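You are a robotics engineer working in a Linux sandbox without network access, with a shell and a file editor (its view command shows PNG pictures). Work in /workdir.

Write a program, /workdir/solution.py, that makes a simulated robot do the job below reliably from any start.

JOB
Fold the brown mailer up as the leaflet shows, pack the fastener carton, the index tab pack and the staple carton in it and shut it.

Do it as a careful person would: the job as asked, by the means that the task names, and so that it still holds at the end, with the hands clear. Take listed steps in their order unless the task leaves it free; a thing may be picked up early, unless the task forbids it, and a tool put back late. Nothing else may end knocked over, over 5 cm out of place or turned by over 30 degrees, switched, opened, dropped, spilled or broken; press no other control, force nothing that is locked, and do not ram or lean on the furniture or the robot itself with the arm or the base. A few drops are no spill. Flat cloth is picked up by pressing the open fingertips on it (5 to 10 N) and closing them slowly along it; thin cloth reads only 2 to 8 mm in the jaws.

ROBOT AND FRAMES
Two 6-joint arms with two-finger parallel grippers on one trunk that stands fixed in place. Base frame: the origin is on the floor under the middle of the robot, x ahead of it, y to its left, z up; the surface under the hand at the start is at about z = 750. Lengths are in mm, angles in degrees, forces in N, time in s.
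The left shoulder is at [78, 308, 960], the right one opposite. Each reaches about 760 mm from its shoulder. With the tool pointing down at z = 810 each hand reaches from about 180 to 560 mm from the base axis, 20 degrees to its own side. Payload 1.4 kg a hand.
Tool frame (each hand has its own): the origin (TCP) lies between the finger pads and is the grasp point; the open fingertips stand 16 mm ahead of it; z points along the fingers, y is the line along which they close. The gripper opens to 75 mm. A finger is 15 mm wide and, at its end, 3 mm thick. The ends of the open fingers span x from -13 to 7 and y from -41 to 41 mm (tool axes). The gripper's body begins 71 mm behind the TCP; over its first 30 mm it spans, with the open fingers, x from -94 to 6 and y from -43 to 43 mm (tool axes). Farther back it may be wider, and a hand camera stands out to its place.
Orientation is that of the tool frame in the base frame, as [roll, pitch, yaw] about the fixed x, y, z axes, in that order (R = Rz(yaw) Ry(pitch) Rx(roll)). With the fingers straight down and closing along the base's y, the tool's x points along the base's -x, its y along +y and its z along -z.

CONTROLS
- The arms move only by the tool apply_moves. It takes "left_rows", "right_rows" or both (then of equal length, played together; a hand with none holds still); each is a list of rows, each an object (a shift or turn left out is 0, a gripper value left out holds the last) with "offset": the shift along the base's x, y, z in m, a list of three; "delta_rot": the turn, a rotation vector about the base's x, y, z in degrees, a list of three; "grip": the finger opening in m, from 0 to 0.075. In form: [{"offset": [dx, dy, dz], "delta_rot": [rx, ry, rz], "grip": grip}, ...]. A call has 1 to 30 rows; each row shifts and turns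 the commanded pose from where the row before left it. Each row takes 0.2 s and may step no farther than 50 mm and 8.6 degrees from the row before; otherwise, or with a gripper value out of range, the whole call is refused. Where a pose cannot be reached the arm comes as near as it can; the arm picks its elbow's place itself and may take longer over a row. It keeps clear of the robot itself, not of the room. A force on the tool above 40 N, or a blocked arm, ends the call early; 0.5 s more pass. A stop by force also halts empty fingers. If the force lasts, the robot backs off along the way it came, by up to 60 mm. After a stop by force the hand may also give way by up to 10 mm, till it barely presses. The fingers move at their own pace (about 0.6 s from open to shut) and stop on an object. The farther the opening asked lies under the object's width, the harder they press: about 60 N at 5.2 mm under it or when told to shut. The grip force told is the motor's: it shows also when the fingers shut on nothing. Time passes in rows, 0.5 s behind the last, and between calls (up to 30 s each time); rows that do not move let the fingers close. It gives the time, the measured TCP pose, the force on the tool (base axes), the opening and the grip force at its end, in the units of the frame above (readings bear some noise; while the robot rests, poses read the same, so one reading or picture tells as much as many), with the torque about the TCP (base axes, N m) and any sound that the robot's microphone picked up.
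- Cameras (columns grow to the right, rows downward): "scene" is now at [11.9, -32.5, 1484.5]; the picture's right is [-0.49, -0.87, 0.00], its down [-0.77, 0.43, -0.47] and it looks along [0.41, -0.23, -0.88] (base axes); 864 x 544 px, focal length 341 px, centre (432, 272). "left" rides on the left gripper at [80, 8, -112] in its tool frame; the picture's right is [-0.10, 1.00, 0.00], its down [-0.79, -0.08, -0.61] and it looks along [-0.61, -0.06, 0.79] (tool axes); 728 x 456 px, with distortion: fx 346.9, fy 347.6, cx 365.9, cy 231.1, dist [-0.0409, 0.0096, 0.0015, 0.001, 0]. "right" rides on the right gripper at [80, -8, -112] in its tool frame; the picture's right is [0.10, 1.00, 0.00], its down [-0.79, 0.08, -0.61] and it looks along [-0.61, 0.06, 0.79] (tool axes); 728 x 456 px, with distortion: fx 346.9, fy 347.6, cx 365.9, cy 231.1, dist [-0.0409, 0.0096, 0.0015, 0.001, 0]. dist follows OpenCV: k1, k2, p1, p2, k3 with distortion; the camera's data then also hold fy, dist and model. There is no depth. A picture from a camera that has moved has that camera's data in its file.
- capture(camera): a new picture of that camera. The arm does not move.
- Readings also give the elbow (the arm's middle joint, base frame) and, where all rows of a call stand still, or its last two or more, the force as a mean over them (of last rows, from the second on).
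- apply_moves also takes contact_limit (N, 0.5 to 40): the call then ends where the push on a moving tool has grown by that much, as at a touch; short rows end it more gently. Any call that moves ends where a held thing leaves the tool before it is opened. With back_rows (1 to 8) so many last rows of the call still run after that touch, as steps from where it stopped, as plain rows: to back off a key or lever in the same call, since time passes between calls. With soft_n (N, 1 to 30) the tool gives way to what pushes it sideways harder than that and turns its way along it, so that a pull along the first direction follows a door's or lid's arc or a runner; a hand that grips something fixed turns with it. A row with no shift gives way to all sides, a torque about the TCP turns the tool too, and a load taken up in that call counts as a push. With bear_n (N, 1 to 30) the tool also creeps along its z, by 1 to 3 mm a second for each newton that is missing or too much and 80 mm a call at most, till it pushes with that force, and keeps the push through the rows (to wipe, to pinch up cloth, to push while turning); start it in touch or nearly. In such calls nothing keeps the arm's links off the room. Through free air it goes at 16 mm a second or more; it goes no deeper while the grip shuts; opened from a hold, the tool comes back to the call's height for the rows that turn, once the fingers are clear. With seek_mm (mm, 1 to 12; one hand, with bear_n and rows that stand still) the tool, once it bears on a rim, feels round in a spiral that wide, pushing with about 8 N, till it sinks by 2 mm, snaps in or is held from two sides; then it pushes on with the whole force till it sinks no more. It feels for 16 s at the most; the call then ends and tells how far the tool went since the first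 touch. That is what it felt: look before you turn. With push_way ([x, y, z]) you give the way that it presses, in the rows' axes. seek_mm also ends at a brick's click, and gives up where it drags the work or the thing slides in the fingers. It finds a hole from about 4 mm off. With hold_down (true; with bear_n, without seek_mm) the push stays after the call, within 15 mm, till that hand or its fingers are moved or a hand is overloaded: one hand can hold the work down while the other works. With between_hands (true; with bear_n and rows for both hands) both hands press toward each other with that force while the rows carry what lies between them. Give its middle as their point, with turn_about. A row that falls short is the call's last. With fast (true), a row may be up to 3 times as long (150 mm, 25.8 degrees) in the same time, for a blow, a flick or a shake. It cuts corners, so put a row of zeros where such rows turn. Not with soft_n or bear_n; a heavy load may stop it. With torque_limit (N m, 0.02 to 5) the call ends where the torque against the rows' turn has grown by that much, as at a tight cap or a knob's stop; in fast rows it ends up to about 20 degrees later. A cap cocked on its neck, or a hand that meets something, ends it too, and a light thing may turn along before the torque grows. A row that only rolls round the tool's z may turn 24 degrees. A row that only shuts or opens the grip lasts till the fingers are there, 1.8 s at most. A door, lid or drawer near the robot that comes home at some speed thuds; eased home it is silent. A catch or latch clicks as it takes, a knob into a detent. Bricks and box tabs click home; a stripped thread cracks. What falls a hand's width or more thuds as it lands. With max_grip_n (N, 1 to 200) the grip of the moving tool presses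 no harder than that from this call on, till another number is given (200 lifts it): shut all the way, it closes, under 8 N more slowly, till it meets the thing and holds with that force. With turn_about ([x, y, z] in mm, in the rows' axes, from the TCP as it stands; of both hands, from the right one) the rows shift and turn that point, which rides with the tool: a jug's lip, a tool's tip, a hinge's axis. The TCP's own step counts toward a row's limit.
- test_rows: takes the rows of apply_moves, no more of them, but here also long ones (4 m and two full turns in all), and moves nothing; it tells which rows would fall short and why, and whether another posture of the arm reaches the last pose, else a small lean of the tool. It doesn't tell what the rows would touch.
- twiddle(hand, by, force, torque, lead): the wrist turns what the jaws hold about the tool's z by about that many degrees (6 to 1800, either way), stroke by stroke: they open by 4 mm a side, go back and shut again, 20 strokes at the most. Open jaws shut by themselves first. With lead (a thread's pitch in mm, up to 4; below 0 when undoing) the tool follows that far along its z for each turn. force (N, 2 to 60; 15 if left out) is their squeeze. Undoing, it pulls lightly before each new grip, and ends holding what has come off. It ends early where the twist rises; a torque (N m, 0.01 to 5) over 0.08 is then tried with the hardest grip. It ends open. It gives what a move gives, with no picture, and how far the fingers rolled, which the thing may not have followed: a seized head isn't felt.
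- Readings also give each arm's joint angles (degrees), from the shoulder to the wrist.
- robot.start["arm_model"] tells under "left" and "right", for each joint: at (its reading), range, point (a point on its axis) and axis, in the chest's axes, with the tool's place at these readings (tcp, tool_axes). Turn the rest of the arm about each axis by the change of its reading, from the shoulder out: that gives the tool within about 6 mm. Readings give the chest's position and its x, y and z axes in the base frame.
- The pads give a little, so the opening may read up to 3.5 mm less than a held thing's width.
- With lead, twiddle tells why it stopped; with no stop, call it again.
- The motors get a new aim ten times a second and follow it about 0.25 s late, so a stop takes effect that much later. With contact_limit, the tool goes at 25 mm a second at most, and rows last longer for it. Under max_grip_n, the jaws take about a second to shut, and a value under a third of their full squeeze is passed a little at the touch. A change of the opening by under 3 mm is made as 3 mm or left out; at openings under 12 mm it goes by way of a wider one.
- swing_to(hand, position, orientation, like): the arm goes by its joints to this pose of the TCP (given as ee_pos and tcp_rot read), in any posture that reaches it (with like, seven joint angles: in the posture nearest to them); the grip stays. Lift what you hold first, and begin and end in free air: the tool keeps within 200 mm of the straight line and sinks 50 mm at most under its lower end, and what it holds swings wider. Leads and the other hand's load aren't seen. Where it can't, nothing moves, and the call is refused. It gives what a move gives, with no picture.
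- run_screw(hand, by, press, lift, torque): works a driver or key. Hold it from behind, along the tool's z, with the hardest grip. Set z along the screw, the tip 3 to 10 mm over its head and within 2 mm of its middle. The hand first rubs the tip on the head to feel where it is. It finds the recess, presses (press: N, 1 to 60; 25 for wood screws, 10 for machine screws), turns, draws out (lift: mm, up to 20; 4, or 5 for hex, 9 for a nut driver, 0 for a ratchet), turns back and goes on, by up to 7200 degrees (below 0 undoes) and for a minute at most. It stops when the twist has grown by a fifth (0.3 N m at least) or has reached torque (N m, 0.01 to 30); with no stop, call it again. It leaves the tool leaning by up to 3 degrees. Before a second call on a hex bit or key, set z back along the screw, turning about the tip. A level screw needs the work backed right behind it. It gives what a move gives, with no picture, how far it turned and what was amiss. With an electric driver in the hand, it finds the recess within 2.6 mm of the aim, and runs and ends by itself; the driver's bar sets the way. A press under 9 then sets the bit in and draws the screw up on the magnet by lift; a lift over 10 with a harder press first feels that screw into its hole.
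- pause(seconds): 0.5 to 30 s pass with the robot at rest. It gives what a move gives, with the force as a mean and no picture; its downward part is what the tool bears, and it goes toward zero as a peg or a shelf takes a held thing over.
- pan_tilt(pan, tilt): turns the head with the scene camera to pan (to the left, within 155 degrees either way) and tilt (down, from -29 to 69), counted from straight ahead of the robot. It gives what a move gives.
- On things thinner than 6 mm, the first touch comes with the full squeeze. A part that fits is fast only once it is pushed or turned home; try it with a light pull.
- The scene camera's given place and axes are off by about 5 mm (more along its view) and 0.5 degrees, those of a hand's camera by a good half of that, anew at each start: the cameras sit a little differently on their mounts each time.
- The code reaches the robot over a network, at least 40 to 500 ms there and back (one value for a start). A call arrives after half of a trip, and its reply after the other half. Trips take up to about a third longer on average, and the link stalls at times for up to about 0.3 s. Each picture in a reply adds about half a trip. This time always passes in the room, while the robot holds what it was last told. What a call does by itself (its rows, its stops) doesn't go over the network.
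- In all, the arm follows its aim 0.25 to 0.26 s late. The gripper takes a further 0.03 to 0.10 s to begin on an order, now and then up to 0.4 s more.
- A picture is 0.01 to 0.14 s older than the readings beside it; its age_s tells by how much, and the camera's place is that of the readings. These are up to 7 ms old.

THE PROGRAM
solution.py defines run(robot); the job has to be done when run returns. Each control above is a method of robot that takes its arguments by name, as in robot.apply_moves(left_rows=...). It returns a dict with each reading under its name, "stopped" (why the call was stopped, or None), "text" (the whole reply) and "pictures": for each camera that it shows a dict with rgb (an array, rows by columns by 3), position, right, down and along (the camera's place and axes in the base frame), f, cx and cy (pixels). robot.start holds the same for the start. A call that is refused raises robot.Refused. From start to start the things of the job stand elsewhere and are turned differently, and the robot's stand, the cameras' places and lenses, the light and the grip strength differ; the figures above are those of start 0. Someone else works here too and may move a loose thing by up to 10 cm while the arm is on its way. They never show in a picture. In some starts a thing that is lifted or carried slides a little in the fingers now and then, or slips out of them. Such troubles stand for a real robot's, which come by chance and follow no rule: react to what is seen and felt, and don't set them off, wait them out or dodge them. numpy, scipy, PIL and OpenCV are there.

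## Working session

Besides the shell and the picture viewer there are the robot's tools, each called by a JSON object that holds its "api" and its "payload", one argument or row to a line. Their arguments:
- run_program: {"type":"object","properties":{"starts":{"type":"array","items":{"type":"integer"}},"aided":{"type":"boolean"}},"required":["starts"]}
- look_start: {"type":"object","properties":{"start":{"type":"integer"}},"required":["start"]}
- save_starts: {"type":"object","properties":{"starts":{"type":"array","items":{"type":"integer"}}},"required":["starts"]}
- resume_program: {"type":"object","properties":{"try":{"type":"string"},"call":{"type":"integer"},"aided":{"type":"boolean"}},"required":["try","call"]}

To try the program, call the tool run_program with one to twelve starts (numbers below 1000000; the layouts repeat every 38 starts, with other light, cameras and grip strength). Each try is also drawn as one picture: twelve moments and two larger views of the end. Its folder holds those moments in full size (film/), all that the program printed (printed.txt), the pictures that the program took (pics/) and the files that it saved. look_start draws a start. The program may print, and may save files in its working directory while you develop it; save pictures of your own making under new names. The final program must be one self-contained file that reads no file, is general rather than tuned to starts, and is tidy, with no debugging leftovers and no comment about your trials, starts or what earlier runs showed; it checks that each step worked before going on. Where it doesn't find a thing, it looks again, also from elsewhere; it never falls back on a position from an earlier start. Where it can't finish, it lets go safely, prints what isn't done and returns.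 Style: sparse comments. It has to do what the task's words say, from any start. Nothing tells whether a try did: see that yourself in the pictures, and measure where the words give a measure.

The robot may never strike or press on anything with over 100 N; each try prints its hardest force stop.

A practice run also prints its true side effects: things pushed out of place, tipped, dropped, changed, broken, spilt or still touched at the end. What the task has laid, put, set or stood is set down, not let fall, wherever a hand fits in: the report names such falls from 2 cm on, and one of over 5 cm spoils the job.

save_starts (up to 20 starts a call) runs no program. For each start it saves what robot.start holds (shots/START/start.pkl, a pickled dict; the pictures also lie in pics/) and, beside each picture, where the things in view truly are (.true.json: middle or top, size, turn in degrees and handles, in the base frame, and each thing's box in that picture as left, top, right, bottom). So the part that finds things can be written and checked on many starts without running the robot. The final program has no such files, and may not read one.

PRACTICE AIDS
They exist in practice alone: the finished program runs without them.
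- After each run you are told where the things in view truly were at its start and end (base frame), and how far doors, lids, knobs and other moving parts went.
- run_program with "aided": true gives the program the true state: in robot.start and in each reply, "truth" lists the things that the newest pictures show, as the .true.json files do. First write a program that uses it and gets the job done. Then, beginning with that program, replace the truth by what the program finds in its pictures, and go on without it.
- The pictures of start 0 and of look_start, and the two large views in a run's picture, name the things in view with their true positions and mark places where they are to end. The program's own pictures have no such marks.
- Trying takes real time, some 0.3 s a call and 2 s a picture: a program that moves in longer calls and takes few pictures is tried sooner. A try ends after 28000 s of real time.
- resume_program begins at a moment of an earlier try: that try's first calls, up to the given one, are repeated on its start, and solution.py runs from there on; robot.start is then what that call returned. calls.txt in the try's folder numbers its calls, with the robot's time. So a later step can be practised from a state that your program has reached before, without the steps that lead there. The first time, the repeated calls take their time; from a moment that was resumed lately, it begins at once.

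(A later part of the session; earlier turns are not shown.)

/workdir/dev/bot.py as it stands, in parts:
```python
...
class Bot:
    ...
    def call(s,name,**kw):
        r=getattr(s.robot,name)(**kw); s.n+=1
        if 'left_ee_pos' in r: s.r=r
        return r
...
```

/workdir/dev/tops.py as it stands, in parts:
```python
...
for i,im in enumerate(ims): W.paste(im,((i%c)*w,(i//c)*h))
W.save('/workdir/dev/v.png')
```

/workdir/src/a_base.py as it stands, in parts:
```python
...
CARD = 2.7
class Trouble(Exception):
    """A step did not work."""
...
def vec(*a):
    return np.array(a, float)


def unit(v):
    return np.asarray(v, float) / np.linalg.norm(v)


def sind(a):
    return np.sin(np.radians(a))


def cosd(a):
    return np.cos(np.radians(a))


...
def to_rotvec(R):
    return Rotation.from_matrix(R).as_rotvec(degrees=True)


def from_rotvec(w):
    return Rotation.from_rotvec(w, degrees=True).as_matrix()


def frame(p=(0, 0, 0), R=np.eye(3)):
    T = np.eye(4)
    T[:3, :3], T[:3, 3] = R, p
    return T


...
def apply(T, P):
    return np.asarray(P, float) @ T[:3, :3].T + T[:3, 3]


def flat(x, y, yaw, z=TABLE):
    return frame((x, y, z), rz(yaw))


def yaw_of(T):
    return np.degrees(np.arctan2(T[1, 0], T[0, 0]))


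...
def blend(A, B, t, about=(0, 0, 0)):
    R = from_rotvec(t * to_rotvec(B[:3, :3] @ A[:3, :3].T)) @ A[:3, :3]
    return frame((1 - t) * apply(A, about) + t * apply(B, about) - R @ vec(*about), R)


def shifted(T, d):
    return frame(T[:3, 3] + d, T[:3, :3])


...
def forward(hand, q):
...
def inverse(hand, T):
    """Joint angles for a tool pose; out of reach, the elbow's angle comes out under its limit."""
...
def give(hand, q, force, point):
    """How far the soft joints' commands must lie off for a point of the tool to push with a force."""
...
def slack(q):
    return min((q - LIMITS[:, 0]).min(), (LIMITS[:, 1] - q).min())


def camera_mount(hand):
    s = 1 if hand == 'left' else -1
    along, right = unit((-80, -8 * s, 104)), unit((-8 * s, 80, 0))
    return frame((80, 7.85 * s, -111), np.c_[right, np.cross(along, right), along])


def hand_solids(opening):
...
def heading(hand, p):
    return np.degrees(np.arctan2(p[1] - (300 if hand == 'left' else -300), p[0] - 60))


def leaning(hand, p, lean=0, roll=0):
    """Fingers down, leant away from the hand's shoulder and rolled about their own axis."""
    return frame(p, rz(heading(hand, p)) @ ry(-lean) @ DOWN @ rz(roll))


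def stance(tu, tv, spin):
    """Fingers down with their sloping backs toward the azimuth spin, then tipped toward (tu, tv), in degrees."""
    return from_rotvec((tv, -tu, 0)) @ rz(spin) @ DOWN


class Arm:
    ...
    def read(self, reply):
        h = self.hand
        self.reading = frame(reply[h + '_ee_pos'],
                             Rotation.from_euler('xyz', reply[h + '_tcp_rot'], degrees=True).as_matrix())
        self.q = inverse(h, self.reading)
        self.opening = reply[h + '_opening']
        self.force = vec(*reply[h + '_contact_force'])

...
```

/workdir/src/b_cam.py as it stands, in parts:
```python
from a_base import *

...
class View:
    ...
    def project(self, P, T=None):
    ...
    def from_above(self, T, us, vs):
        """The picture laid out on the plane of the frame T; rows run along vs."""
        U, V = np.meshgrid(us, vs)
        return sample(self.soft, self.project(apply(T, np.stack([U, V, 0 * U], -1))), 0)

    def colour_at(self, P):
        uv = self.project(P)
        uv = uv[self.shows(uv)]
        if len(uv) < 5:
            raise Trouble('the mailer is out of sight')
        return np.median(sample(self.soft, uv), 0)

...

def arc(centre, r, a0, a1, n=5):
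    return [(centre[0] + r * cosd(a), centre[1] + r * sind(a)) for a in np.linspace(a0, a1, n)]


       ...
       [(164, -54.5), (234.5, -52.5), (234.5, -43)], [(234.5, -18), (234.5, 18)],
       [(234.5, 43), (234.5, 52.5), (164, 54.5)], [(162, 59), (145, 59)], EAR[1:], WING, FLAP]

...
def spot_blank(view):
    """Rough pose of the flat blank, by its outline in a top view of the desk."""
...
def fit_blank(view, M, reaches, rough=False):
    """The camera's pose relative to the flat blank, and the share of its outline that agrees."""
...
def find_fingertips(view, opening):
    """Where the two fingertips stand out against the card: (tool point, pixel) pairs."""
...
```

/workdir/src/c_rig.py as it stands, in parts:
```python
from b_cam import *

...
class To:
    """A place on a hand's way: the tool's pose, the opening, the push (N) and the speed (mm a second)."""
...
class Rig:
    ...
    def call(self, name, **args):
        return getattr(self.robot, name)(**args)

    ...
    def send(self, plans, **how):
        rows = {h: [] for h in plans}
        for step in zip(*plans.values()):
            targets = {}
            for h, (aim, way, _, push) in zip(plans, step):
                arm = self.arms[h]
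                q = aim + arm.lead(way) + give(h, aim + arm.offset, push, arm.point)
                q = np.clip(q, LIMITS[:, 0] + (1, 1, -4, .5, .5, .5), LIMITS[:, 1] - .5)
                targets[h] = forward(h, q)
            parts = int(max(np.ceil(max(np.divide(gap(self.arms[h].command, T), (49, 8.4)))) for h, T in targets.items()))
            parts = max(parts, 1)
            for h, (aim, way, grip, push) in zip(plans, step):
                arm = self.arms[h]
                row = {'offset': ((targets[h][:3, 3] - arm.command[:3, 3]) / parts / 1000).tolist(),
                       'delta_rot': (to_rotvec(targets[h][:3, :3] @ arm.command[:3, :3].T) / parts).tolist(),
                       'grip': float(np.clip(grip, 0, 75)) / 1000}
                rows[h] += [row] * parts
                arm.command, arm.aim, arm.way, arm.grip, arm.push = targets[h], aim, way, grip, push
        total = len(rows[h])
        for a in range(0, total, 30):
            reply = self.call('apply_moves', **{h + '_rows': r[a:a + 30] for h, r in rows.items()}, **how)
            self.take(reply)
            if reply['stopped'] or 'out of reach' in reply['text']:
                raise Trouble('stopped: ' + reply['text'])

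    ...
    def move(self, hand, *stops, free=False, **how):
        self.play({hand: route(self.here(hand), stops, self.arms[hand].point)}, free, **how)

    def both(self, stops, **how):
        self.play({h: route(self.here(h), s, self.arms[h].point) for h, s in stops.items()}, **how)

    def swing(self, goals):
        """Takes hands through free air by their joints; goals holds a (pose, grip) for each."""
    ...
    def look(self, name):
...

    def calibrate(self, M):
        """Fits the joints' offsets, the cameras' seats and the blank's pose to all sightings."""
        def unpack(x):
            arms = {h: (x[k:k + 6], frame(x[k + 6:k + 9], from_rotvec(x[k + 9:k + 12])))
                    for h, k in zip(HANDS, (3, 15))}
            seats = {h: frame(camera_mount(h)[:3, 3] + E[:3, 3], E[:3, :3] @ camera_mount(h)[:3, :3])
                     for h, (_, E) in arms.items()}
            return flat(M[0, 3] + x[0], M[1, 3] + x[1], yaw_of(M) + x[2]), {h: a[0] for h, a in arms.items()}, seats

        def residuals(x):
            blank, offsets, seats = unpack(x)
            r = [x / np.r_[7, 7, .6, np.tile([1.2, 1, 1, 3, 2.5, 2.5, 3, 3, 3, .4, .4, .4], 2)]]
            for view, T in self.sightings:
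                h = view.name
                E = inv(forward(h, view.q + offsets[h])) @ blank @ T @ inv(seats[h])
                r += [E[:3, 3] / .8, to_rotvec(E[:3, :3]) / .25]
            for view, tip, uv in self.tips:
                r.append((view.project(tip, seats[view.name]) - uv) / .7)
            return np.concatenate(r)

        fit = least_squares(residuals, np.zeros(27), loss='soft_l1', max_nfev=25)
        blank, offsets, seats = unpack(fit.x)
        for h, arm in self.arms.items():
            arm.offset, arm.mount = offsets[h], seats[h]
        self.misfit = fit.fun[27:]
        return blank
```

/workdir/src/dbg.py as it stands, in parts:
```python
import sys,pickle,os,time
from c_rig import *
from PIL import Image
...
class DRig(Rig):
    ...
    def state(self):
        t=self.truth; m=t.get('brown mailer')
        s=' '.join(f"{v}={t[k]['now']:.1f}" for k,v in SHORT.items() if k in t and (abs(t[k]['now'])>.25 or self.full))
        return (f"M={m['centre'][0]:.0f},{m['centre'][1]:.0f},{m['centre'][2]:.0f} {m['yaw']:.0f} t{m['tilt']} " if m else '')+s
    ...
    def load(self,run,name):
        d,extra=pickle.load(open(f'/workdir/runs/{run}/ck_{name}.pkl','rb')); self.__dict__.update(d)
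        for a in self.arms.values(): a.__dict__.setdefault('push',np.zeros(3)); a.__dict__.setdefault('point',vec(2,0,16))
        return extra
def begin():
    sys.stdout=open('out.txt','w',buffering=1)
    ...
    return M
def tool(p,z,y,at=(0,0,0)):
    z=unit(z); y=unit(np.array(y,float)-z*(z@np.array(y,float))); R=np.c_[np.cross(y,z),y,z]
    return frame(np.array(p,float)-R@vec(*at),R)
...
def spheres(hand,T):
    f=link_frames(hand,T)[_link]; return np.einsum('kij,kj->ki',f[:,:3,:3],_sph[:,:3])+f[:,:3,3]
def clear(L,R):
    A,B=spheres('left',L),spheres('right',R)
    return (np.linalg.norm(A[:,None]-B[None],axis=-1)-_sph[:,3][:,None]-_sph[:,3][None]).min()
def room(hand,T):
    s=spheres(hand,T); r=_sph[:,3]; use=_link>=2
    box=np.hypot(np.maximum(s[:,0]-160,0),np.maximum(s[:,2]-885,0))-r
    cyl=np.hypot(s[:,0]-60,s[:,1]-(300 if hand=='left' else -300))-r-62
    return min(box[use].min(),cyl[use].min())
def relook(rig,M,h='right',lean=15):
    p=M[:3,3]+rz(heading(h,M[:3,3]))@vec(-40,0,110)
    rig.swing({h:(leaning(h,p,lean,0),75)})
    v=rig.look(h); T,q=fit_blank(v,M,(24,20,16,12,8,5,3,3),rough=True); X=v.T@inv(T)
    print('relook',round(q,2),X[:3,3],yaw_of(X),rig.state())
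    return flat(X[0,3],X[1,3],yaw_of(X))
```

```bash
cd /workdir
sed -i "s/raise Trouble('stopped: ' + reply\['text'\])/raise Trouble(f\"the arm was stopped ({reply['stopped'] or 'out of reach'})\")/" src/c_rig.py
cat > solution.py <<'E'
import sys; sys.path.insert(0,'/workdir/src')
from dbg import *
def run(robot):
    begin(); rig=DRig(robot); M=rig.load('026_start13','ear')['M']; W=lambda *f: M[:3,:3]@vec(*f)
    o=45; L,R=rig.arms['left'],rig.arms['right']
    def P(p,s,arm=R): Q=stance(*s); return M@frame(vec(*p)-Q@arm.point,Q)
    tip=lambda: apply(inv(M)@R.pose,R.point)
    def ang(): rig.look('scene'); return rig.truth['right front ear']['now']
    V=-88; S=(-25,0,100)
    def on(a,r=38,f=1.3,off=1.35,S=S,sp=60):
        return To(P((89.9+r*cosd(a)+off*sind(a),V,1.35+r*sind(a)-off*cosd(a)),S),push=W(-f*sind(a),0,f*cosd(a)),speed=sp)
    rig.move('right',To(P((155,V,6),S),speed=40),To(P((138,V,7),S),speed=20))
    rig.move('right',on(20,f=1))
    for hold in (0,0,0,0,5,10,30,30,90,0,180):
        rig.move('right',on(40),on(60),on(75),on(90)); a=ang()
        t=hold
        while t>0: rig.call('pause',seconds=min(t,30)); t-=30
        b=ang()
        rig.move('right',on(70,f=.7),on(50,f=0),on(25,45,f=0)); c=ang(); print(rig.n,round(rig.now),'hold',hold,a,b,'rest',c,round(c/b,3))
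    for k in range(4):
        rig.call('pause',seconds=30); print('wait',ang())
    S2=(-25,0,100)
    rig.move('right',To(P((135,V,75),S)),To(P((85,V,70),S2)),To(P((85,V,38),S2),speed=60))
    back=lambda a,f: on(a,f=-f,off=-4.5,S=S2)
    for a in (45,15,5):
        rig.move('right',*[back(b,1) for b in range(90,a-1,-5)]); b=ang()
        rig.move('right',*[back(b,0) for b in range(a,100,10)]); print('open',b,'rest',ang())
E
```

```text
(no output)
```

{"api": "resume_program", "payload": {
  "try": "026_start13",
  "call": 50,
  "aided": true
}}

```text
start 13: the program ran to its end; ended at 646 s after 91 calls; force stops 0; side effects: mailer is still touched; picture: runs/028_start13/film.png
truly, at the start (base frame, mm): brown mailer middle [356.0, -57.0, 751.0], turned -102.0 degrees; fastener carton middle [348.0, 295.0, 766.0], turned -94.0 degrees; brown mailer inside top [360.0, -58.0, 753.0], turned -102.0 degrees; index tab pack middle [433.0, 294.0, 766.0], turned -90.0 degrees; staple carton middle [518.0, 294.0, 766.0], turned -87.0 degrees; brown mailer front wall middle [266.0, -38.0, 751.0], turned to 0.0 degrees (shut 90.0, open 0.0); goods board middle [433.0, 294.0, 754.0], turned -90.0 degrees; brown mailer right front ear middle [244.0, -152.0, 751.0], turned to -0.0 degrees (shut 90.0, open 0.0); brown mailer left front ear middle [291.0, 75.0, 751.0], turned to -0.0 degrees (shut 90.0, open 0.0); brown mailer right outer wall middle [330.0, -182.0, 751.0], turned to -0.0 degrees (shut 90.0, open 0.0); brown mailer left outer wall middle [382.0, 68.0, 751.0], turned to -0.0 degrees (shut 90.0, open 0.0); brown mailer back wall middle [446.0, -76.0, 751.0], turned to -0.0 degrees (shut 90.0, open 0.0); brown mailer right wall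 top middle [323.0, -219.0, 751.0], turned to 0.0 degrees (shut 90.0, open 0.0); brown mailer left wall top middle [389.0, 106.0, 751.0], turned to 0.0 degrees (shut 90.0, open 0.0); brown mailer left inner wall middle [397.0, 142.0, 751.0], turned to 0.0 degrees (shut 90.0, open 0.0); brown mailer right back ear middle [421.0, -188.0, 751.0], turned to 0.0 degrees (shut 90.0, open 0.0)
truly, at the end (base frame, mm): brown mailer middle [400.0, -61.0, 751.0], turned -99.0 degrees; fastener carton middle [348.0, 295.0, 766.0], turned -94.0 degrees; brown mailer inside top [404.0, -62.0, 753.0], turned -99.0 degrees; index tab pack middle [433.0, 294.0, 766.0], turned -90.0 degrees; staple carton middle [518.0, 294.0, 766.0], turned -87.0 degrees; brown mailer front wall middle [309.0, -46.0, 751.0], turned to 0.0 degrees (shut 90.0, open 0.0); brown mailer right front ear middle [292.0, -159.0, 760.0], turned to 19.7 degrees (shut 90.0, open 0.0); brown mailer left front ear middle [329.0, 67.0, 751.0], turned to 0.0 degrees (shut 90.0, open 0.0); brown mailer left outer wall middle [420.0, 65.0, 751.0], turned to 0.0 degrees (shut 90.0, open 0.0); brown mailer right outer wall middle [379.0, -187.0, 752.0], turned to 0.0 degrees (shut 90.0, open 0.0); brown mailer back wall middle [491.0, -76.0, 751.0], turned to -0.0 degrees (shut 90.0, open 0.0); brown mailer left wall top middle [426.0, 103.0, 752.0], turned to -0.0 degrees (shut 90.0, open 0.0); brown mailer right wall top middle [373.0, -225.0, 752.0], turned to -0.0 degrees (shut 90.0, open 0.0); brown mailer left back ear middle [508.0, 39.0, 751.0], turned to 0.0 degrees (shut 90.0, open 0.0); brown mailer right inner wall middle [367.0, -262.0, 752.0], turned to 0.0 degrees (shut 90.0, open 0.0); brown mailer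 left inner wall middle [432.0, 139.0, 752.0], turned to -0.0 degrees (shut 90.0, open 0.0)
truly, parts that move: brown mailer front wall turns from 90 (shut) to 0 (open) degrees: 0 at the start, 0 to 0.1 on the way, 0 at the end; brown mailer right front ear turns from 90 (shut) to 0 (open) degrees: -0 at the start, -0 to 101.5 on the way, 19.7 at the end; brown mailer left front ear turns from 90 (shut) to 0 (open) degrees: -0 at the start, -0 to -0 on the way, 0 at the end; brown mailer right outer wall turns from 90 (shut) to 0 (open) degrees: -0 at the start, -0 to -0 on the way, 0 at the end; brown mailer left outer wall turns from 90 (shut) to 0 (open) degrees: -0 at the start, -0 to -0 on the way, 0 at the end; brown mailer back wall turns from 90 (shut) to 0 (open) degrees: -0 at the start, -0 to -0 on the way, -0 at the end; brown mailer right wall top turns from 90 (shut) to 0 (open) degrees: 0 at the start, 0 to 0 on the way, -0 at the end; brown mailer left wall top turns from 90 (shut) to 0 (open) degrees: 0 at the start, 0 to 0 on the way, -0 at the end
```

```bash
cd /workdir; dev/o
```

```text
57 111 hold 0 86.4 86.5 rest 41.9 0.484
62 115 hold 0 92.1 92.1 rest 45.6 0.495
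67 119 hold 0 95.4 95.4 rest 48.5 0.508
72 123 hold 0 96.8 96.8 rest 50.6 0.523
78 132 hold 5 94.7 95.4 rest 54.4 0.57
84 147 hold 10 96.7 96.7 rest 56.3 0.582
90 181 hold 30 95.7 96.7 rest 56.3 0.582
96 216 hold 30 96.3 97.3 rest 56.7 0.583
104 311 hold 90 96.2 99.1 rest 57.8 0.583
109 315 hold 0 97.5 97.5 rest 57.8 0.593
120 502 hold 180 97.7 101.5 rest 59.3 0.584
wait 59.3
wait 59.3
wait 59.3
wait 59.3
open 39.2 rest 47.3
open 11.4 rest 30.3
open 0.8 rest 19.7
```

```bash
cd /workdir
mkdir -p old; cp -r src old/src1; cd src; git init -q 2>/dev/null; mv b_cam.py c_cam.py; mv c_rig.py d_rig.py
cat > b_box.py <<'E'
from a_base import *


# ---------------------------------------------------------------- the mailer
# Its frame: u to the right, v to the back, the origin under the middle of its base.

def arc(centre, r, a0, a1, n=5):
    return [(centre[0] + r * cosd(a), centre[1] + r * sind(a)) for a in np.linspace(a0, a1, n)]


def mirrored(points):
    return [(-u, v) for u, v in points[::-1]]


SIDE = {1: 'right', -1: 'left'}
EAR = [(89.9, 60.5), (140, 61), (143.3, 64.5), (143.3, 109), (118, 123.7), (89.9, 124.3)]
WING = [(82, 128), (92, 130.5), (105, 136.5), (118, 147), (130, 160), (142, 177), (142, 209), (82, 231)]
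FLAP = [(78, 237.8)] + arc((62, 283.9), 16, 0, 90)


class Panel:
    """A stiff piece of the blank; it folds up about a line that lies `far` along `out`."""

    def __init__(self, parent, out, far, outline):
        self.parent, self.outline = parent, np.array(outline, float)
        self.out = vec(*out, 0)
        self.pivot = self.out * far + vec(0, 0, CARD / 2)

    def fold(self, angle):
        R = from_rotvec(angle * np.cross(self.out, (0, 0, 1)))
        return frame(self.pivot - R @ self.pivot, R)


def panels():
    def box(u0, u1, v0, v1):
        return [(u0, v0), (u1, v0), (u1, v1), (u0, v1)]

    found = {'base': Panel(None, (0, 1), 0, box(-93.2, 93.2, -57.5, 57.5)),
             'front': Panel('base', (0, -1), 57.5, box(-89.9, 89.9, -126.2, -57.5)),
             'back': Panel('base', (0, 1), 57.5, box(-89.9, 89.9, 57.5, 126.6)),
             'lid': Panel('back', (0, 1), 126.6, box(-82, 82, 126.6, 237.8)),
             'flap': Panel('lid', (0, 1), 237.8, FLAP + mirrored(FLAP))}
    for s, side in SIDE.items():
        for name, parent, far, outline in (
                ('front ear', 'front', 89.9, [(u, -v) for u, v in EAR[::-1]]),
                ('back ear', 'back', 89.9, EAR),
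                ('wing', 'lid', 82, WING),
                ('outer', 'base', 93.2, box(93.2, 162.3, -59, 59)),
                ('top', side + ' outer', 162.3, box(162.3, 169.1, -54.5, 54.5)),
                ('inner', side + ' top', 169.1, [(169.1, -54.5), (234.5, -52.5), (234.5, 52.5), (169.1, 54.5)])):
            found[f'{side} {name}'] = Panel(parent, (s, 0), far, outline if s > 0 else mirrored(outline))
    return found


PANELS = panels()


def placed(folds, name):
    """The frame that takes a panel from its place in the flat blank to where the folds put it."""
    panel = PANELS[name]
    if panel.parent is None:
        return np.eye(4)
    return placed(folds, panel.parent) @ panel.fold(folds.get(name, 0))
E
python3 - <<'E'
import re
s=open('c_cam.py').read()
s=s.replace('from a_base import *','from b_box import *')
a=s.index('def arc(centre'); b=s.index('NOTCH =')
s=s[:a]+s[b:]
s=s.replace("EAR[1:], WING, FLAP]","EAR[1:], WING[1:], [(78, 242)] + FLAP[1:] + [(0, 299.9)]]")
open('c_cam.py','w').write(s)
s=open('d_rig.py').read().replace('from b_cam import *','from c_cam import *'); open('d_rig.py','w').write(s)
E
cd ..; python3 - <<'E'
import sys,pickle; sys.path.insert(0,'src')
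import numpy as np
l,s=pickle.load(open('dev/spheres.pkl','rb')); np.set_printoptions(precision=0,suppress=True)
for k in range(5): print(k,(l==k).sum(),s[l==k].round(0).tolist())
E
grep -n "" runs/008_start13/out.txt | head -20; ls runs/027_start13/film
```

```text
0 0 []
1 6 [[-0.0, -15.0, -0.0, 38.0], [4.0, 4.0, -2.0, 47.0], [-52.0, 2.0, -1.0, 35.0], [-100.0, 1.0, -0.0, 33.0], [-154.0, -5.0, 9.0, 52.0], [-200.0, 0.0, 0.0, 32.0]]
2 9 [[3.0, -5.0, 0.0, 37.0], [-0.0, -4.0, 54.0, 35.0], [-29.0, -8.0, 77.0, 19.0], [-26.0, 9.0, 74.0, 21.0], [-11.0, -15.0, 74.0, 22.0], [-5.0, 18.0, 82.0, 14.0], [17.0, -12.0, 78.0, 18.0], [16.0, 16.0, 85.0, 12.0], [-29.0, -1.0, 45.0, 30.0]]
3 0 []
4 45 [[-2.0, 47.0, 4.0, 6.0], [8.0, -48.0, 8.0, 7.0], [-0.0, 42.0, -17.0, 3.0], [-24.0, 51.0, -16.0, 5.0], [-5.0, 45.0, -35.0, 2.0], [-23.0, 46.0, -41.0, 2.0], [-51.0, 47.0, -38.0, 4.0], [0.0, -44.0, -15.0, 6.0], [-19.0, -48.0, -18.0, 3.0], [0.0, -45.0, -38.0, 6.0], [-29.0, -48.0, -40.0, 7.0], [-52.0, -40.0, -39.0, 6.0], [8.0, 63.0, -56.0, 4.0], [-24.0, 59.0, -68.0, 6.0], [-49.0, 65.0, -66.0, 3.0], [-69.0, 60.0, -56.0, 4.0], [-94.0, 59.0, -61.0, 6.0], [-3.0, -54.0, -65.0, 3.0], [-23.0, -54.0, -61.0, 6.0], [-50.0, -53.0, -60.0, 3.0], [-69.0, -54.0, -61.0, 2.0], [-94.0, -59.0, -59.0, 5.0], [-2.0, -27.0, -70.0, 5.0], [-4.0, 1.0, -74.0, 5.0], [-5.0, 25.0, -73.0, 3.0], [-94.0, -26.0, -67.0, 5.0], [-92.0, 1.0, -69.0, 4.0], [-95.0, 23.0, -67.0, 3.0], [-3.0, -32.0, -96.0, 6.0], [-7.0, -6.0, -91.0, 3.0], [1.0, 34.0, -90.0, 3.0], [-49.0, -32.0, -95.0, 3.0], [-44.0, -2.0, -91.0, 5.0], [-48.0, 25.0, -93.0, 5.0], [-87.0, -28.0, -90.0, 5.0], [-96.0, -2.0, -97.0, 4.0], [-92.0, 19.0, -105.0, 3.0], [-43.0, -8.0, -126.0, 14.0], [-42.0, -1.0, -153.0, 29.0], [53.0, 1.0, -122.0, 4.0], [13.0, 2.0, -123.0, 6.0], [99.0, -2.0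, -121.0, 7.0], [95.0, -22.0, -127.0, 5.0], [82.0, 1.0, -124.0, 6.0], [80.0, -18.0, -127.0, 5.0]]
1:scene [342.9 -46.2 750. ] -101.44573225614853 0.9851063829787234
2:left 0 0.9 [15.8  3.1]
3:left 1 0.92 [3.8 0.9]
4:left 2 0.98 [2.1 0.5]
5:left 3 0.88 [0.8 0.3]
6:right 0 0.86 [17.3  5.5]
7:right 1 0.91 [3.3 0.4]
8:right 2 0.91 [2.6 0.4]
9:right 3 0.89 [2.2 0.2]
10:M [344.4 -62.5 750. ] -104.1647965668319 misfit 0.7175151594787192 15
11:[ 2.3  0.   0.3 -0.5  1.5 -3.3] [1.9 0.5 3.7] {1: array([0.5, 1.2, 1.1, 1.1, 0.8, 0.7]), -1: array([0.5, 1.8, 1. , 1.5, 0.8, 0.9])}
12:[-2.   0.9 -0.3  4.9 -0.5  0.7] [-1.2 -0.6  3.2] {1: array([0.5, 1.1, 1.1, 1.4, 0.9, 1.1]), -1: array([0.4, 1.6, 1.3, 1.5, 0.8, 1. ])}
13:== checkpoint cal at call 20
14:#21 57s swing:   l: p=[-40.3   0.5  51.7] e=[-0.3  0.5  1.7] o=0
15:#22 58s settle:   l: p=[-39.6   0.5  50.4] e=[0.4 0.5 0.4] o=0
16:#23 59s down:   l: p=[-41.3  -3.1  23.8] e=[-1.3 -3.1 -1.2] o=0
17:-30 tip [-40.2  -1.4   2.9 -36.    4.8   5.7] [0.9 1.3 3.7]
18:-34 tip [-40.1  -1.5   2.6 -35.9   4.8   5.4] [0.6 1.3 5.2]
19:-38 tip [-39.9  -1.6   2.2 -35.7   4.7   5. ] [-0.4  2.3  7.5]
20:-42 tip [-39.9  -1.7   1.9 -35.7   4.6   4.7] [-1.5  1.2  9.4]
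00_66s.png
01_81s.png
02_92s.png
03_98s.png
04_106s.png
05_111s.png
06_144s.png
07_174s.png
08_180s.png
09_181s.png
10_206s.png
11_208s.png
```

View /workdir/runs/027_start13/film.png

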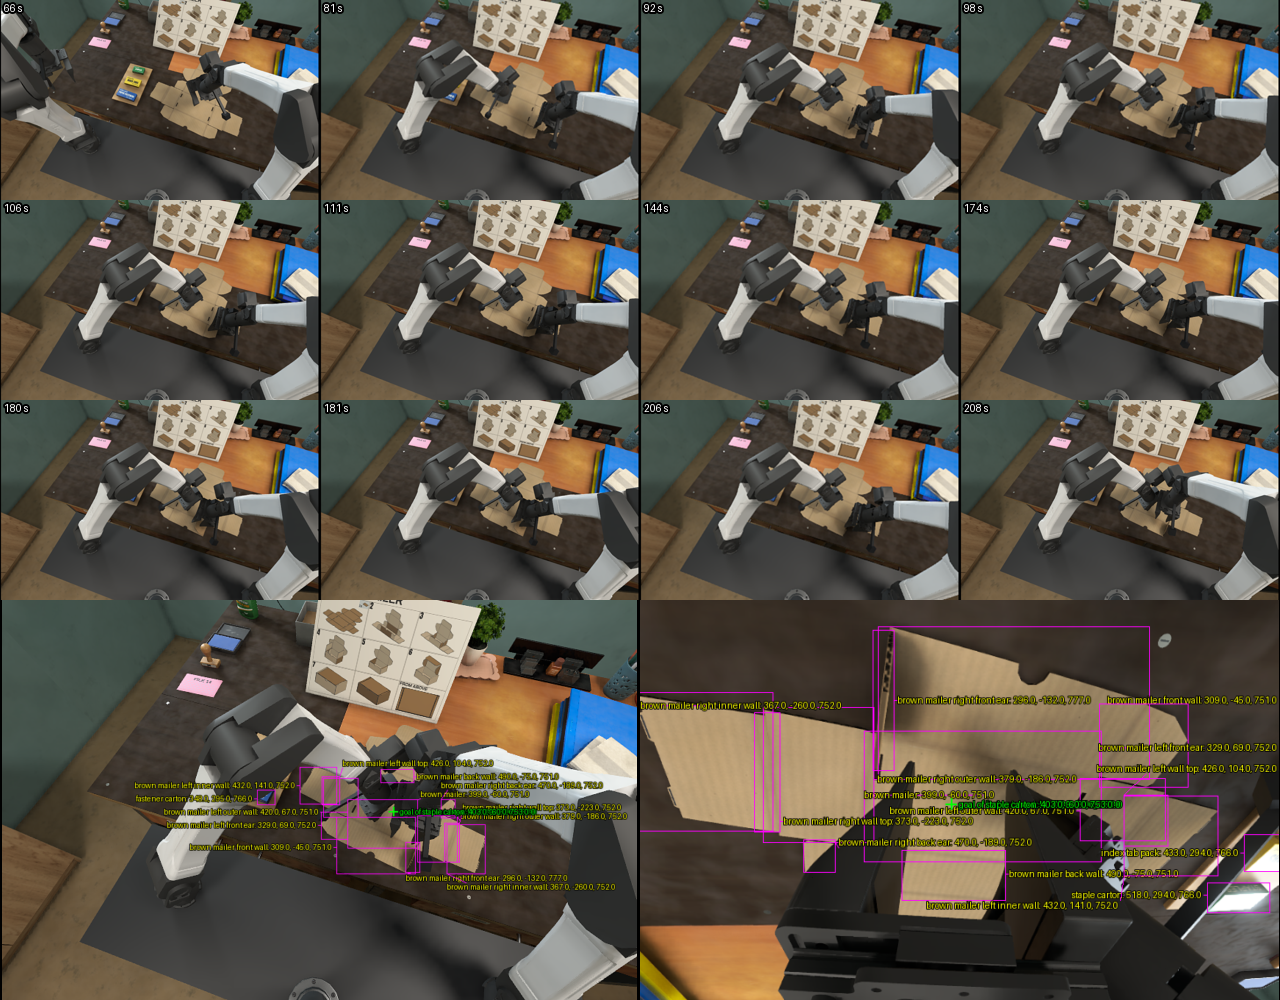

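```bash
cd /workdir/src; python3 - <<'E'
s=open('d_rig.py').read()
a=s.index('    def calibrate(self, M):')
s=s[:a]+'''    def calibrate(self, guesses):
        """Fits the joints' offsets, the cameras' seats and each place of the blank to all sightings."""
        def unpack(x):
            offsets, seats = {}, {}
            for h, k in zip(HANDS, (0, 12)):
                mount = camera_mount(h)
                offsets[h] = x[k:k + 6]
                seats[h] = frame(mount[:3, 3] + x[k + 6:k + 9], from_rotvec(x[k + 9:k + 12]) @ mount[:3, :3])
            blanks = [flat(M[0, 3] + d[0], M[1, 3] + d[1], yaw_of(M) + d[2])
                      for M, d in zip(guesses, x[24:].reshape(-1, 3))]
            return blanks, offsets, seats

        spread = np.r_[np.tile([1.2, 1, 1, 3, 2.5, 2.5, 3, 3, 3, .4, .4, .4], 2), np.tile([7, 7, .6], len(guesses))]

        def residuals(x):
            blanks, offsets, seats = unpack(x)
            r = [x / spread]
            for h, q, T, k in self.sightings:
                E = inv(forward(h, q + offsets[h])) @ blanks[k] @ T @ inv(seats[h])
                r += [E[:3, 3] / .8, to_rotvec(E[:3, :3]) / .25]
            for view, tip, uv in self.tips:
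                r.append((view.project(tip, seats[view.name]) - uv) / .7)
            return np.concatenate(r)

        fit = least_squares(residuals, 0 * spread, loss='soft_l1', max_nfev=25)
        blanks, offsets, seats = unpack(fit.x)
        for h, arm in self.arms.items():
            # The commands stand as they are; only what they mean has changed.
            arm.offset, arm.mount = offsets[h], seats[h]
        self.misfit = np.sqrt(np.mean(fit.fun[len(spread):] ** 2))
        return blanks[-1]

    def wait(self, seconds):
        self.take(self.call('pause', seconds=seconds))
'''
s=s.replace("            # The commands stand as they are; only what they mean has changed.\n","")
open('d_rig.py','w').write(s)
E
cat > e_job.py <<'E'
from d_rig import *


# ---------------------------------------------------------------- the job

PARK = {'left': leaning('left', (250, 450, 960)), 'right': leaning('right', (250, -450, 960))}
OTHER = {'left': 'right', 'right': 'left'}
SET_TIME = 8


def reach_of(hand, p):
    return np.hypot(p[0] - 60, p[1] - (300 if hand == 'left' else -300))


def reaching(hand, p, least=0, roll=0, point=(0, 0, 0)):
    """The least leant pose that puts a point of the tool at p with the joints well off their stops."""
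    for lean in range(least, 42, 2):
        T = leaning(hand, p, lean, roll)
        T = shifted(T, -T[:3, :3] @ vec(*point))
        if slack(inverse(hand, T)) > 12:
            break
    return T


class Job:
    def __init__(self, rig):
        self.rig = rig
        self.M = np.eye(4)
        self.folds = {}
        self.places = []

    def note(self, tag, *cams):
        pass

    def to(self, hand, p, pose, grip=None, push=(0, 0, 0), speed=120):
        """A stop for the hand's working point, all in the mailer's frame."""
        R = stance(*pose) if len(pose) == 3 and np.ndim(pose) == 1 else pose
        T = self.M @ frame(vec(*p) - R @ self.rig.arms[hand].point, R)
        return To(T, grip, self.M[:3, :3] @ vec(*push), speed)

    def where(self, hand):
        arm = self.rig.arms[hand]
        return apply(inv(self.M) @ arm.pose, arm.point)

    def park(self, *hands):
        self.rig.swing({h: (PARK[h], None) for h in hands})

    def rise(self, *hands, by=90):
        arms = self.rig.arms
        self.rig.both({h: [To(arms[h].goal, speed=40), To(shifted(arms[h].goal, (0, 0, by)))] for h in hands})

    # ------------------------------------------------------------ finding and placing the blank

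    def find_blank(self):
        for pan in (-15, -35, 5):
            self.rig.take(self.rig.call('pan_tilt', pan=pan, tilt=60))
            view = self.rig.look('scene')
            seen, agreed = fit_blank(view, spot_blank(view), (8, 5, 3, 2))
            if agreed > .7:
                X = view.T @ inv(seen)
                return flat(X[0, 3], X[1, 3], yaw_of(X)), view, seen
        raise Trouble('the flat mailer is nowhere to be seen')

    def survey(self):
        """Finds the blank and uses it as a target to calibrate both arms."""
        rig = self.rig
        for _ in range(3):
            M, view, seen = self.find_blank()
            kept = len(rig.sightings), len(rig.tips), len(self.places)
            X = view.told @ inv(seen)
            self.places.append(flat(X[0, 3], X[1, 3], yaw_of(X)))
            for h in HANDS:
                for back, up, lean, roll in ((40, 130, 10, 0), (10, 70, 24, 55), (10, 70, 10, -55), (30, 60, 34, 0)):
                    p = M[:3, 3] + rz(heading(h, M[:3, 3])) @ vec(-back, 0, up)
                    while slack(inverse(h, reaching(h, p, lean, roll))) < 10:
                        p = p + rz(heading(h, p)) @ vec(-8, 0, 2)
                    p[0] = max(p[0], 330)
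                    rig.swing({h: (reaching(h, p, lean, roll), 75)})
                    shot = rig.look(h)
                    T, agreed = fit_blank(shot, M, (24, 20, 16, 12, 8, 5, 3, 3), rough=True)
                    if agreed > .6:
                        rig.sightings.append((h, shot.q, T, len(self.places) - 1))
                        rig.tips += [(shot, tip, uv) for tip, uv in find_fingertips(shot, rig.arms[h].opening)]
                        M = rig.calibrate(self.places)
                self.park(h)
            _, again, still = self.find_blank()
            counts = [sum(s[0] == h for s in rig.sightings[kept[0]:]) for h in HANDS]
            self.note(f'survey {counts} {rig.misfit:.2f} {M[:2, 3]} {yaw_of(M):.1f}')
            if min(counts) >= 3 and gap(view.told @ inv(seen), again.told @ inv(still))[0] < 8 and rig.misfit < 2:
                rig.scene_error = inv(again.told) @ M @ still
                self.M = M
                return
            del rig.sightings[kept[0]:], rig.tips[kept[1]:], self.places[kept[2]:]
        raise Trouble('the mailer could not be measured')

    def workplace(self):
        """Where the blank is folded: clear of the goods board and short of the leaflet."""
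        view = self.rig.look('scene')
        xs, ys = np.arange(600, 900, 3.), np.arange(-380, -80, 3.)
        top = view.from_above(flat(0, 0, 0), xs, ys)
        card = view.colour_at(apply(self.M, BLANK_FACE))
        white = ((top[..., 2] > 1.15 * card[2]) & (top[..., 2] > .78 * top[..., 0])).mean(0) > .08
        foot = xs[white.argmax()] if white.any() else xs[-1]
        self.note(f'leaflet {foot}')
        return flat(np.clip(foot - 312, 355, 410), -232, WORK_YAW)

    def drag(self, goal):
        """Slides the flat blank with one fingertip of each hand."""
        rig = self.rig
        n = int(max(gap(self.M, goal)[0] / 25, gap(self.M, goal)[1] / 6, 1)) + 1
        way = [blend(self.M, goal, t) for t in np.linspace(0, 1, n + 1)]
        spots = [(s * u, v, CARD) for s in (1, -1) for u, v in
                 ((70, -95), (70, -30), (70, 30), (70, 90), (60, 160), (50, 265), (115, -85), (115, 85), (110, 188),
                  (130, -35), (130, 35), (205, -30), (205, 30))]
        tracks = np.array([apply(T, spots) for T in way])
        nearest = np.array([T[0, 3] - 60 for T in way])[:, None]
        ease = {h: np.minimum(np.minimum(620 - reach_of(h, tracks.T).T, reach_of(h, tracks.T).T - 230),
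                              2 * (tracks[..., 0] - np.maximum(nearest, 250)) + 40).min(0) for h in HANDS}
        apart = tracks[:, :, None] - tracks[:, None]
        score = np.minimum(np.minimum(ease['left'][:, None], ease['right'][None]),
                           np.minimum(np.linalg.norm(apart[0], axis=-1) - 230, apart[..., 1].min(0) - 110))
        chosen = dict(zip(HANDS, np.unravel_index(score.argmax(), score.shape)))
        self.note(f'drag {[spots[k] for k in chosen.values()]} {score.max():.0f}')
        stops = {}
        for h, k in chosen.items():
            track = tracks[:, k]
            point = rig.arms[h].point = vec(6, 0, 16)
            lean = max(int(gap(reaching(h, p, 8, 0, point), leaning(h, p))[1] + .5) for p in track)
            poses = [reaching(h, p, lean, 0, point) for p in track]
            pull = [2.2 * unit(d + 1e-6) + (0, 0, -9) for d in np.diff(track, axis=0)]
            stops[h] = ([To(shifted(poses[0], (0, 0, 12))), To(poses[0], speed=25), To(poses[0], push=(0, 0, -9), speed=30)],
                        [To(poses[0], push=pull[0])] + [To(T, push=f, speed=200) for T, f in zip(poses[1:], pull)])
        rig.swing({h: (shifted(s[0][0].T, (0, 0, 50)), 0) for h, s in stops.items()})
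        rig.both({h: s[0] for h, s in stops.items()})
        rig.play({h: [To(blend(A.T, B.T, t, rig.arms[h].point), 0, B.push) for A, B in zip(s[1][:1] + s[1], s[1])
                      for t in (.34, .67, 1)] for h, s in stops.items()})
        rig.both({h: [To(rig.arms[h].goal, push=(0, 0, -9), speed=5)] for h in HANDS})
        self.rise(*HANDS, by=60)
        self.park(*HANDS)

    def place_blank(self):
        self.survey()
        goal = self.workplace()
        for _ in range(5):
            far, turned = gap(self.M, goal)
            if far < 9 and turned < 3:
                break
            self.drag(goal)
            self.M = self.find_blank()[0]
            self.note(f'dragged {self.M[:2, 3]} {yaw_of(self.M):.1f}')
        else:
            raise Trouble('the blank does not follow the fingers')
        self.survey()


WORK_YAW = -85
E
python3 - <<'E'
s=open('dbg.py').read()
s=s.replace('from c_rig import *','from e_job import *')
a=s.index("PARK={"); b=s.index("def tool(")
s=s[:a]+s[b:]
a=s.index("def relook")
s=s[:a]
s+='''
class DJob(Job):
    def note(self,tag,*cams):
        rig=self.rig; tr=dict(rig.truth)
        for c in cams:
            v=rig.look(c); tr.update(rig.truth); Image.fromarray(v.rgb).save(f'v_{rig.n:03d}_{tag.split()[0]}_{c}.jpg',quality=90)
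        rig.truth=tr
        s=''
        for h in HANDS:
            p=self.where(h)
            if np.hypot(*p[:2])<330 and p[2]<190: s+=f" {h[0].upper()}{p}"+(f"o{rig.arms[h].opening:.0f}")
        print(f'#{rig.n} {rig.now:.0f}s {tag}:',rig.state(),s)
    def save(self,name):
        for v,_,_ in self.rig.tips: v.rgb=v.soft=v.hidden=None
        self.rig.save(name,**{k:v for k,v in self.__dict__.items() if k!='rig'})
    def load(self,run,name):
        self.__dict__.update(self.rig.load(run,name))
def start(robot,run=None,name=None):
    begin(); job=DJob(DRig(robot))
    if run: job.load(run,name)
    return job
'''
open('dbg.py','w').write(s)
E
cat > ../dev/fake.py <<'E'
"""Offline check of the job's moves: joint slack, stand keep-out, hand-hand, table, panels."""
import sys; sys.path.insert(0,'/workdir/src')
from dbg import *
def hand_cloud(hand,opening,step=4.):
    P=[]
    for s in (1,-1):
        for (z0,b0,t0),(z1,b1,t1) in zip(FIN,FIN[1:]):
            for t in np.arange(0,1,step/max(abs(z1-z0),abs(b1-b0))):
                z,b,th=z0+(z1-z0)*t,b0+(b1-b0)*t,t0+(t1-t0)*t
                for x in np.linspace(b,6.5,int((6.5-b)/step)+2):
                    P+=[(x,s*opening/2,z),(x,s*(opening/2+th),z)]
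    nf=len(P); g=lambda a,b: np.linspace(a,b,int(abs(b-a)/7)+2)
    def box(x0,x1,y0,y1,z0,z1):
        return [(x,y,z) for x in g(x0,x1) for y in g(y0,y1) for z in g(z0,z1) if x in (x0,x1) or y in (y0,y1) or z in (z0,z1)]
    m=1 if hand=='left' else -1
    P+=box(-94,6,-43,43,-101,-71)+box(-75,-13,-31,31,-190,-101)+box(6,75,-8,8,-130,-114)+box(68,106,8*m-21,8*m+21,-142,-104)
    return np.array(P,float),nf
_clouds={}
def cloud(hand,opening):
    k=(hand,round(opening))
    if k not in _clouds: _clouds[k]=hand_cloud(*k)
    return _clouds[k]
def panel_gap(P,folds,name):
    Q=apply(inv(placed(folds,name)),P); O=PANELS[name].outline; A,B=O,np.roll(O,-1,0); D=B-A
    w=Q[:,None,:2]-A; t=np.clip((w*D).sum(-1)/(D*D).sum(-1),0,1); d=np.linalg.norm(w-t[...,None]*D,axis=-1).min(1)
    cr=((A[:,1]>Q[:,None,1])!=(B[:,1]>Q[:,None,1]))&(Q[:,None,0]<A[:,0]+(Q[:,None,1]-A[:,1])*D[:,0]/(D[:,1]+1e-12))
    d=np.where(cr.sum(1)%2,-d,d); h=np.abs(Q[:,2]-CARD/2)-CARD/2
    return np.where((d>0)|(h>0),np.hypot(np.maximum(d,0),np.maximum(h,0)),np.maximum(d,h))
class FakeRobot:
    start={'left_ee_pos':[281.4,425.5,959.9],'left_tcp_rot':[-180,-2,-179.4],'left_opening':75,'left_contact_force':[0,0,0],
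           'right_ee_pos':[351.7,-178.8,962.4],'right_tcp_rot':[178.9,.3,-179.3],'right_opening':75,'right_contact_force':[0,0,0]}
class FakeRig(Rig):
    def __init__(self):
        super().__init__(FakeRobot); self.rows=[]; self.history=[]
        for h,a in self.arms.items(): a.aim=a.q=inverse(h,PARK[h])
    def play(self,paths,free=False,**how):
        n=max(map(len,paths.values()))
        for i in range(n):
            cmd={}
            for h,a in self.arms.items():
                if h in paths:
                    r=paths[h][min(i,len(paths[h])-1)]; a.aim=a.q=inverse(h,r.T); a.grip=a.opening=r.grip; a.push=r.push; a.true=r.T
                cmd[h]=a.aim+give(h,a.aim,a.push,a.point)
            self.rows.append({h:(a.goal,a.grip,cmd[h],h in paths) for h,a in self.arms.items()})
    def settle(self,*a,**k): pass
    def wait(self,s): pass
    def call(self,*a,**k): return None
    def take(self,r): pass
class FakeJob(Job):
    verbose=True; panels=True
    def __init__(self,X=400,yaw=None,Y=-232):
        super().__init__(FakeRig()); self.M=flat(X,Y,WORK_YAW if yaw is None else yaw); self.worst={}; self.before={}; self.shots=[]
    def note(self,tag,*cams):
        rows,self.rig.rows=self.rig.rows,[]
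        if not rows: return
        out={}
        def low(k,v,extra=''):
            if k not in out or v<out[k][0]: out[k]=(v,extra)
        for i,r in enumerate(rows):
            low('hh',min(clear(r['left'][0],r['right'][0]),clear(forward('left',r['left'][2]),forward('right',r['right'][2]))),f'@{i}/{len(rows)}')
            for h,(T,g,q,moved) in r.items():
                if not moved: continue
                m=np.minimum(q-LIMITS[:,0],LIMITS[:,1]-q); low(h[0]+'J',m.min(),f'j{m.argmin()+1}')
                low(h[0]+'room',min(room(h,T),room(h,forward(h,q))))
                P,nf=cloud(h,g); low(h[0]+'tab',apply(T,P[P[:,2]<-12])[:,2].min()-TABLE)
        s=' '.join(f'{k}={v:.0f}{e}' for k,(v,e) in out.items() if v<{'J':12}.get(k[1:],15 if k[1:]=='tab' else 25))
        for k,(v,e) in out.items():
            if v<self.worst.get(k,(1e9,))[0]: self.worst[k]=(round(v),tag,e)
        if self.panels:
            for h,(T,g,q,moved) in rows[-1].items():
                P,nf=cloud(h,g); Q=apply(inv(self.M)@T,P)
                for name in PANELS:
                    d=panel_gap(Q,self.folds,name); k=d.argmin()
                    if d[k]<6 and (moved or P[k,2]<8): s+=f' [{h[0]}:{name} {d[k]:.0f} z{P[k,2]:.0f}]'
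        self.shots.append((tag,dict(self.folds),rows[-1]))
        if self.verbose and s: print(f'  {tag}: {s}')
    def draw(self,tags=None,file='/workdir/dev/v.png',views=((-90,8),(0,8),(-90,89)),size=330,span=520):
        shots=[s for s in self.shots if tags is None or any(s[0].startswith(t) for t in tags)]; ims=[]
        for tag,folds,row in shots:
            line=[]
            for az,el in views:
                eye=rz(az)@ry(-el)@vec(1,0,0); rt=rz(az)@vec(0,1,0); up=np.cross(eye,rt); polys=[]
                for name,p in PANELS.items(): polys.append((apply(placed(folds,name),np.c_[p.outline,0*p.outline[:,0]+1.35]),(110,160,200)))
                for h,(T,g,q,_) in row.items():
                    X=inv(self.M)@T; m=1 if h=='left' else -1; col=(200,120,60) if h=='left' else (60,60,200)
                    bx=lambda *b: np.array([(x,y,z) for x in b[:2] for y in b[2:4] for z in b[4:]],float)
                    for S in hand_solids(g)[:-1]+[bx(-94,6,-43,43,-101,-71),bx(-75,-13,-31,31,-190,-101),bx(6,75,-8,8,-130,-114),bx(68,106,8*m-21,8*m+21,-142,-104)]: polys.append((apply(X,S),col))
                im=np.full((size,size,3),255,np.uint8); f=lambda P: np.c_[size/2+(P-(0,20,90))@rt*size/span,size/2-(P-(0,20,90))@up*size/span]
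                for P,col in sorted(polys,key=lambda p:(p[0]@eye).mean()):
                    H=cv2.convexHull(f(P).astype(np.int32)); o=im.copy(); cv2.fillConvexPoly(o,H,col); im=cv2.addWeighted(o,.55,im,.45,0); cv2.polylines(im,[H],True,tuple(int(c*.5) for c in col))
                cv2.putText(im,tag,(3,12),0,.4,(0,0,0)); line.append(im)
            ims.append(np.vstack(line))
        cv2.imwrite(file,np.hstack(ims))
E
cd ..; cat > dev/f_drag.py <<'E'
from fake import *
import json,glob
for s in range(38):
    t={x['name']:x for f in glob.glob(f'/workdir/shots/{s}/pics/*.true.json') for x in json.load(open(f))['things']}; m=t['brown mailer']
    j=FakeJob(); j.panels=False; j.M=flat(*m['centre'][:2],m['yaw']); tags=[]
    n=j.note; j.note=lambda t,*c: tags.append(t)
    j.drag(flat(np.clip(m['centre'][0],365,410),-232,-85)); n(f'{s} {tags}')
E
cd dev; python3 f_drag.py
```

```text
  0 ['drag [(-70, 90, 2.7), (115, -85, 2.7)] -8']: rJ=10j3
  1 ['drag [(-205, 30, 2.7), (110, 188, 2.7)] 109']: rJ=9j3
  2 ['drag [(-205, 30, 2.7), (115, 85, 2.7)] 72']: lJ=9j3 rJ=7j3
  3 ['drag [(-130, 35, 2.7), (115, -85, 2.7)] 2']: lJ=-0j3
  4 ['drag [(-130, -35, 2.7), (70, 90, 2.7)] -15']: lJ=2j3
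  6 ['drag [(-205, 30, 2.7), (115, 85, 2.7)] 70']: lJ=6j3
  7 ['drag [(-205, 30, 2.7), (110, 188, 2.7)] 117']: rJ=9j3
  8 ['drag [(-115, 85, 2.7), (130, -35, 2.7)] 30']: lJ=1j3
  9 ['drag [(-205, 30, 2.7), (205, 30, 2.7)] 119']: lJ=10j3
  13 ['drag [(-205, 30, 2.7), (110, 188, 2.7)] 117']: rJ=9j3
  14 ['drag [(-205, 30, 2.7), (115, 85, 2.7)] 91']: lJ=9j3
  15 ['drag [(-115, 85, 2.7), (205, -30, 2.7)] 54']: lJ=10j3
  16 ['drag [(-205, 30, 2.7), (110, 188, 2.7)] 116']: rJ=6j3
  17 ['drag [(-205, 30, 2.7), (115, 85, 2.7)] 76']: rJ=11j3
  18 ['drag [(-205, 30, 2.7), (110, 188, 2.7)] 117']: rJ=9j3
  19 ['drag [(-205, 30, 2.7), (130, 35, 2.7)] 103']: lJ=-1j3
  20 ['drag [(-205, 30, 2.7), (205, 30, 2.7)] 107']: lJ=7j3
  21 ['drag [(-130, -35, 2.7), (110, 188, 2.7)] 68']: lJ=8j3 rJ=10j3
  22 ['drag [(-115, 85, 2.7), (205, -30, 2.7)] 45']: lJ=11j3
  24 ['drag [(-205, 30, 2.7), (205, 30, 2.7)] 115']: lJ=5j3
  25 ['drag [(-205, 30, 2.7), (110, 188, 2.7)] 117']: rJ=9j3
  26 ['drag [(-205, 30, 2.7), (130, 35, 2.7)] 101']: lJ=10j3
  27 ['drag [(-130, 35, 2.7), (205, -30, 2.7)] 46']: lJ=11j3
  28 ['drag [(-205, 30, 2.7), (110, 188, 2.7)] 117']: rJ=9j3
  29 ['drag [(-130, 35, 2.7), (205, -30, 2.7)] 73']: lJ=11j3
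  33 ['drag [(-205, -30, 2.7), (70, 90, 2.7)] 64']: lJ=-4j3
  34 ['drag [(-130, 35, 2.7), (205, -30, 2.7)] 73']: lJ=11j3
  37 ['drag [(-205, 30, 2.7), (115, 85, 2.7)] 74']: lJ=-8j3
```

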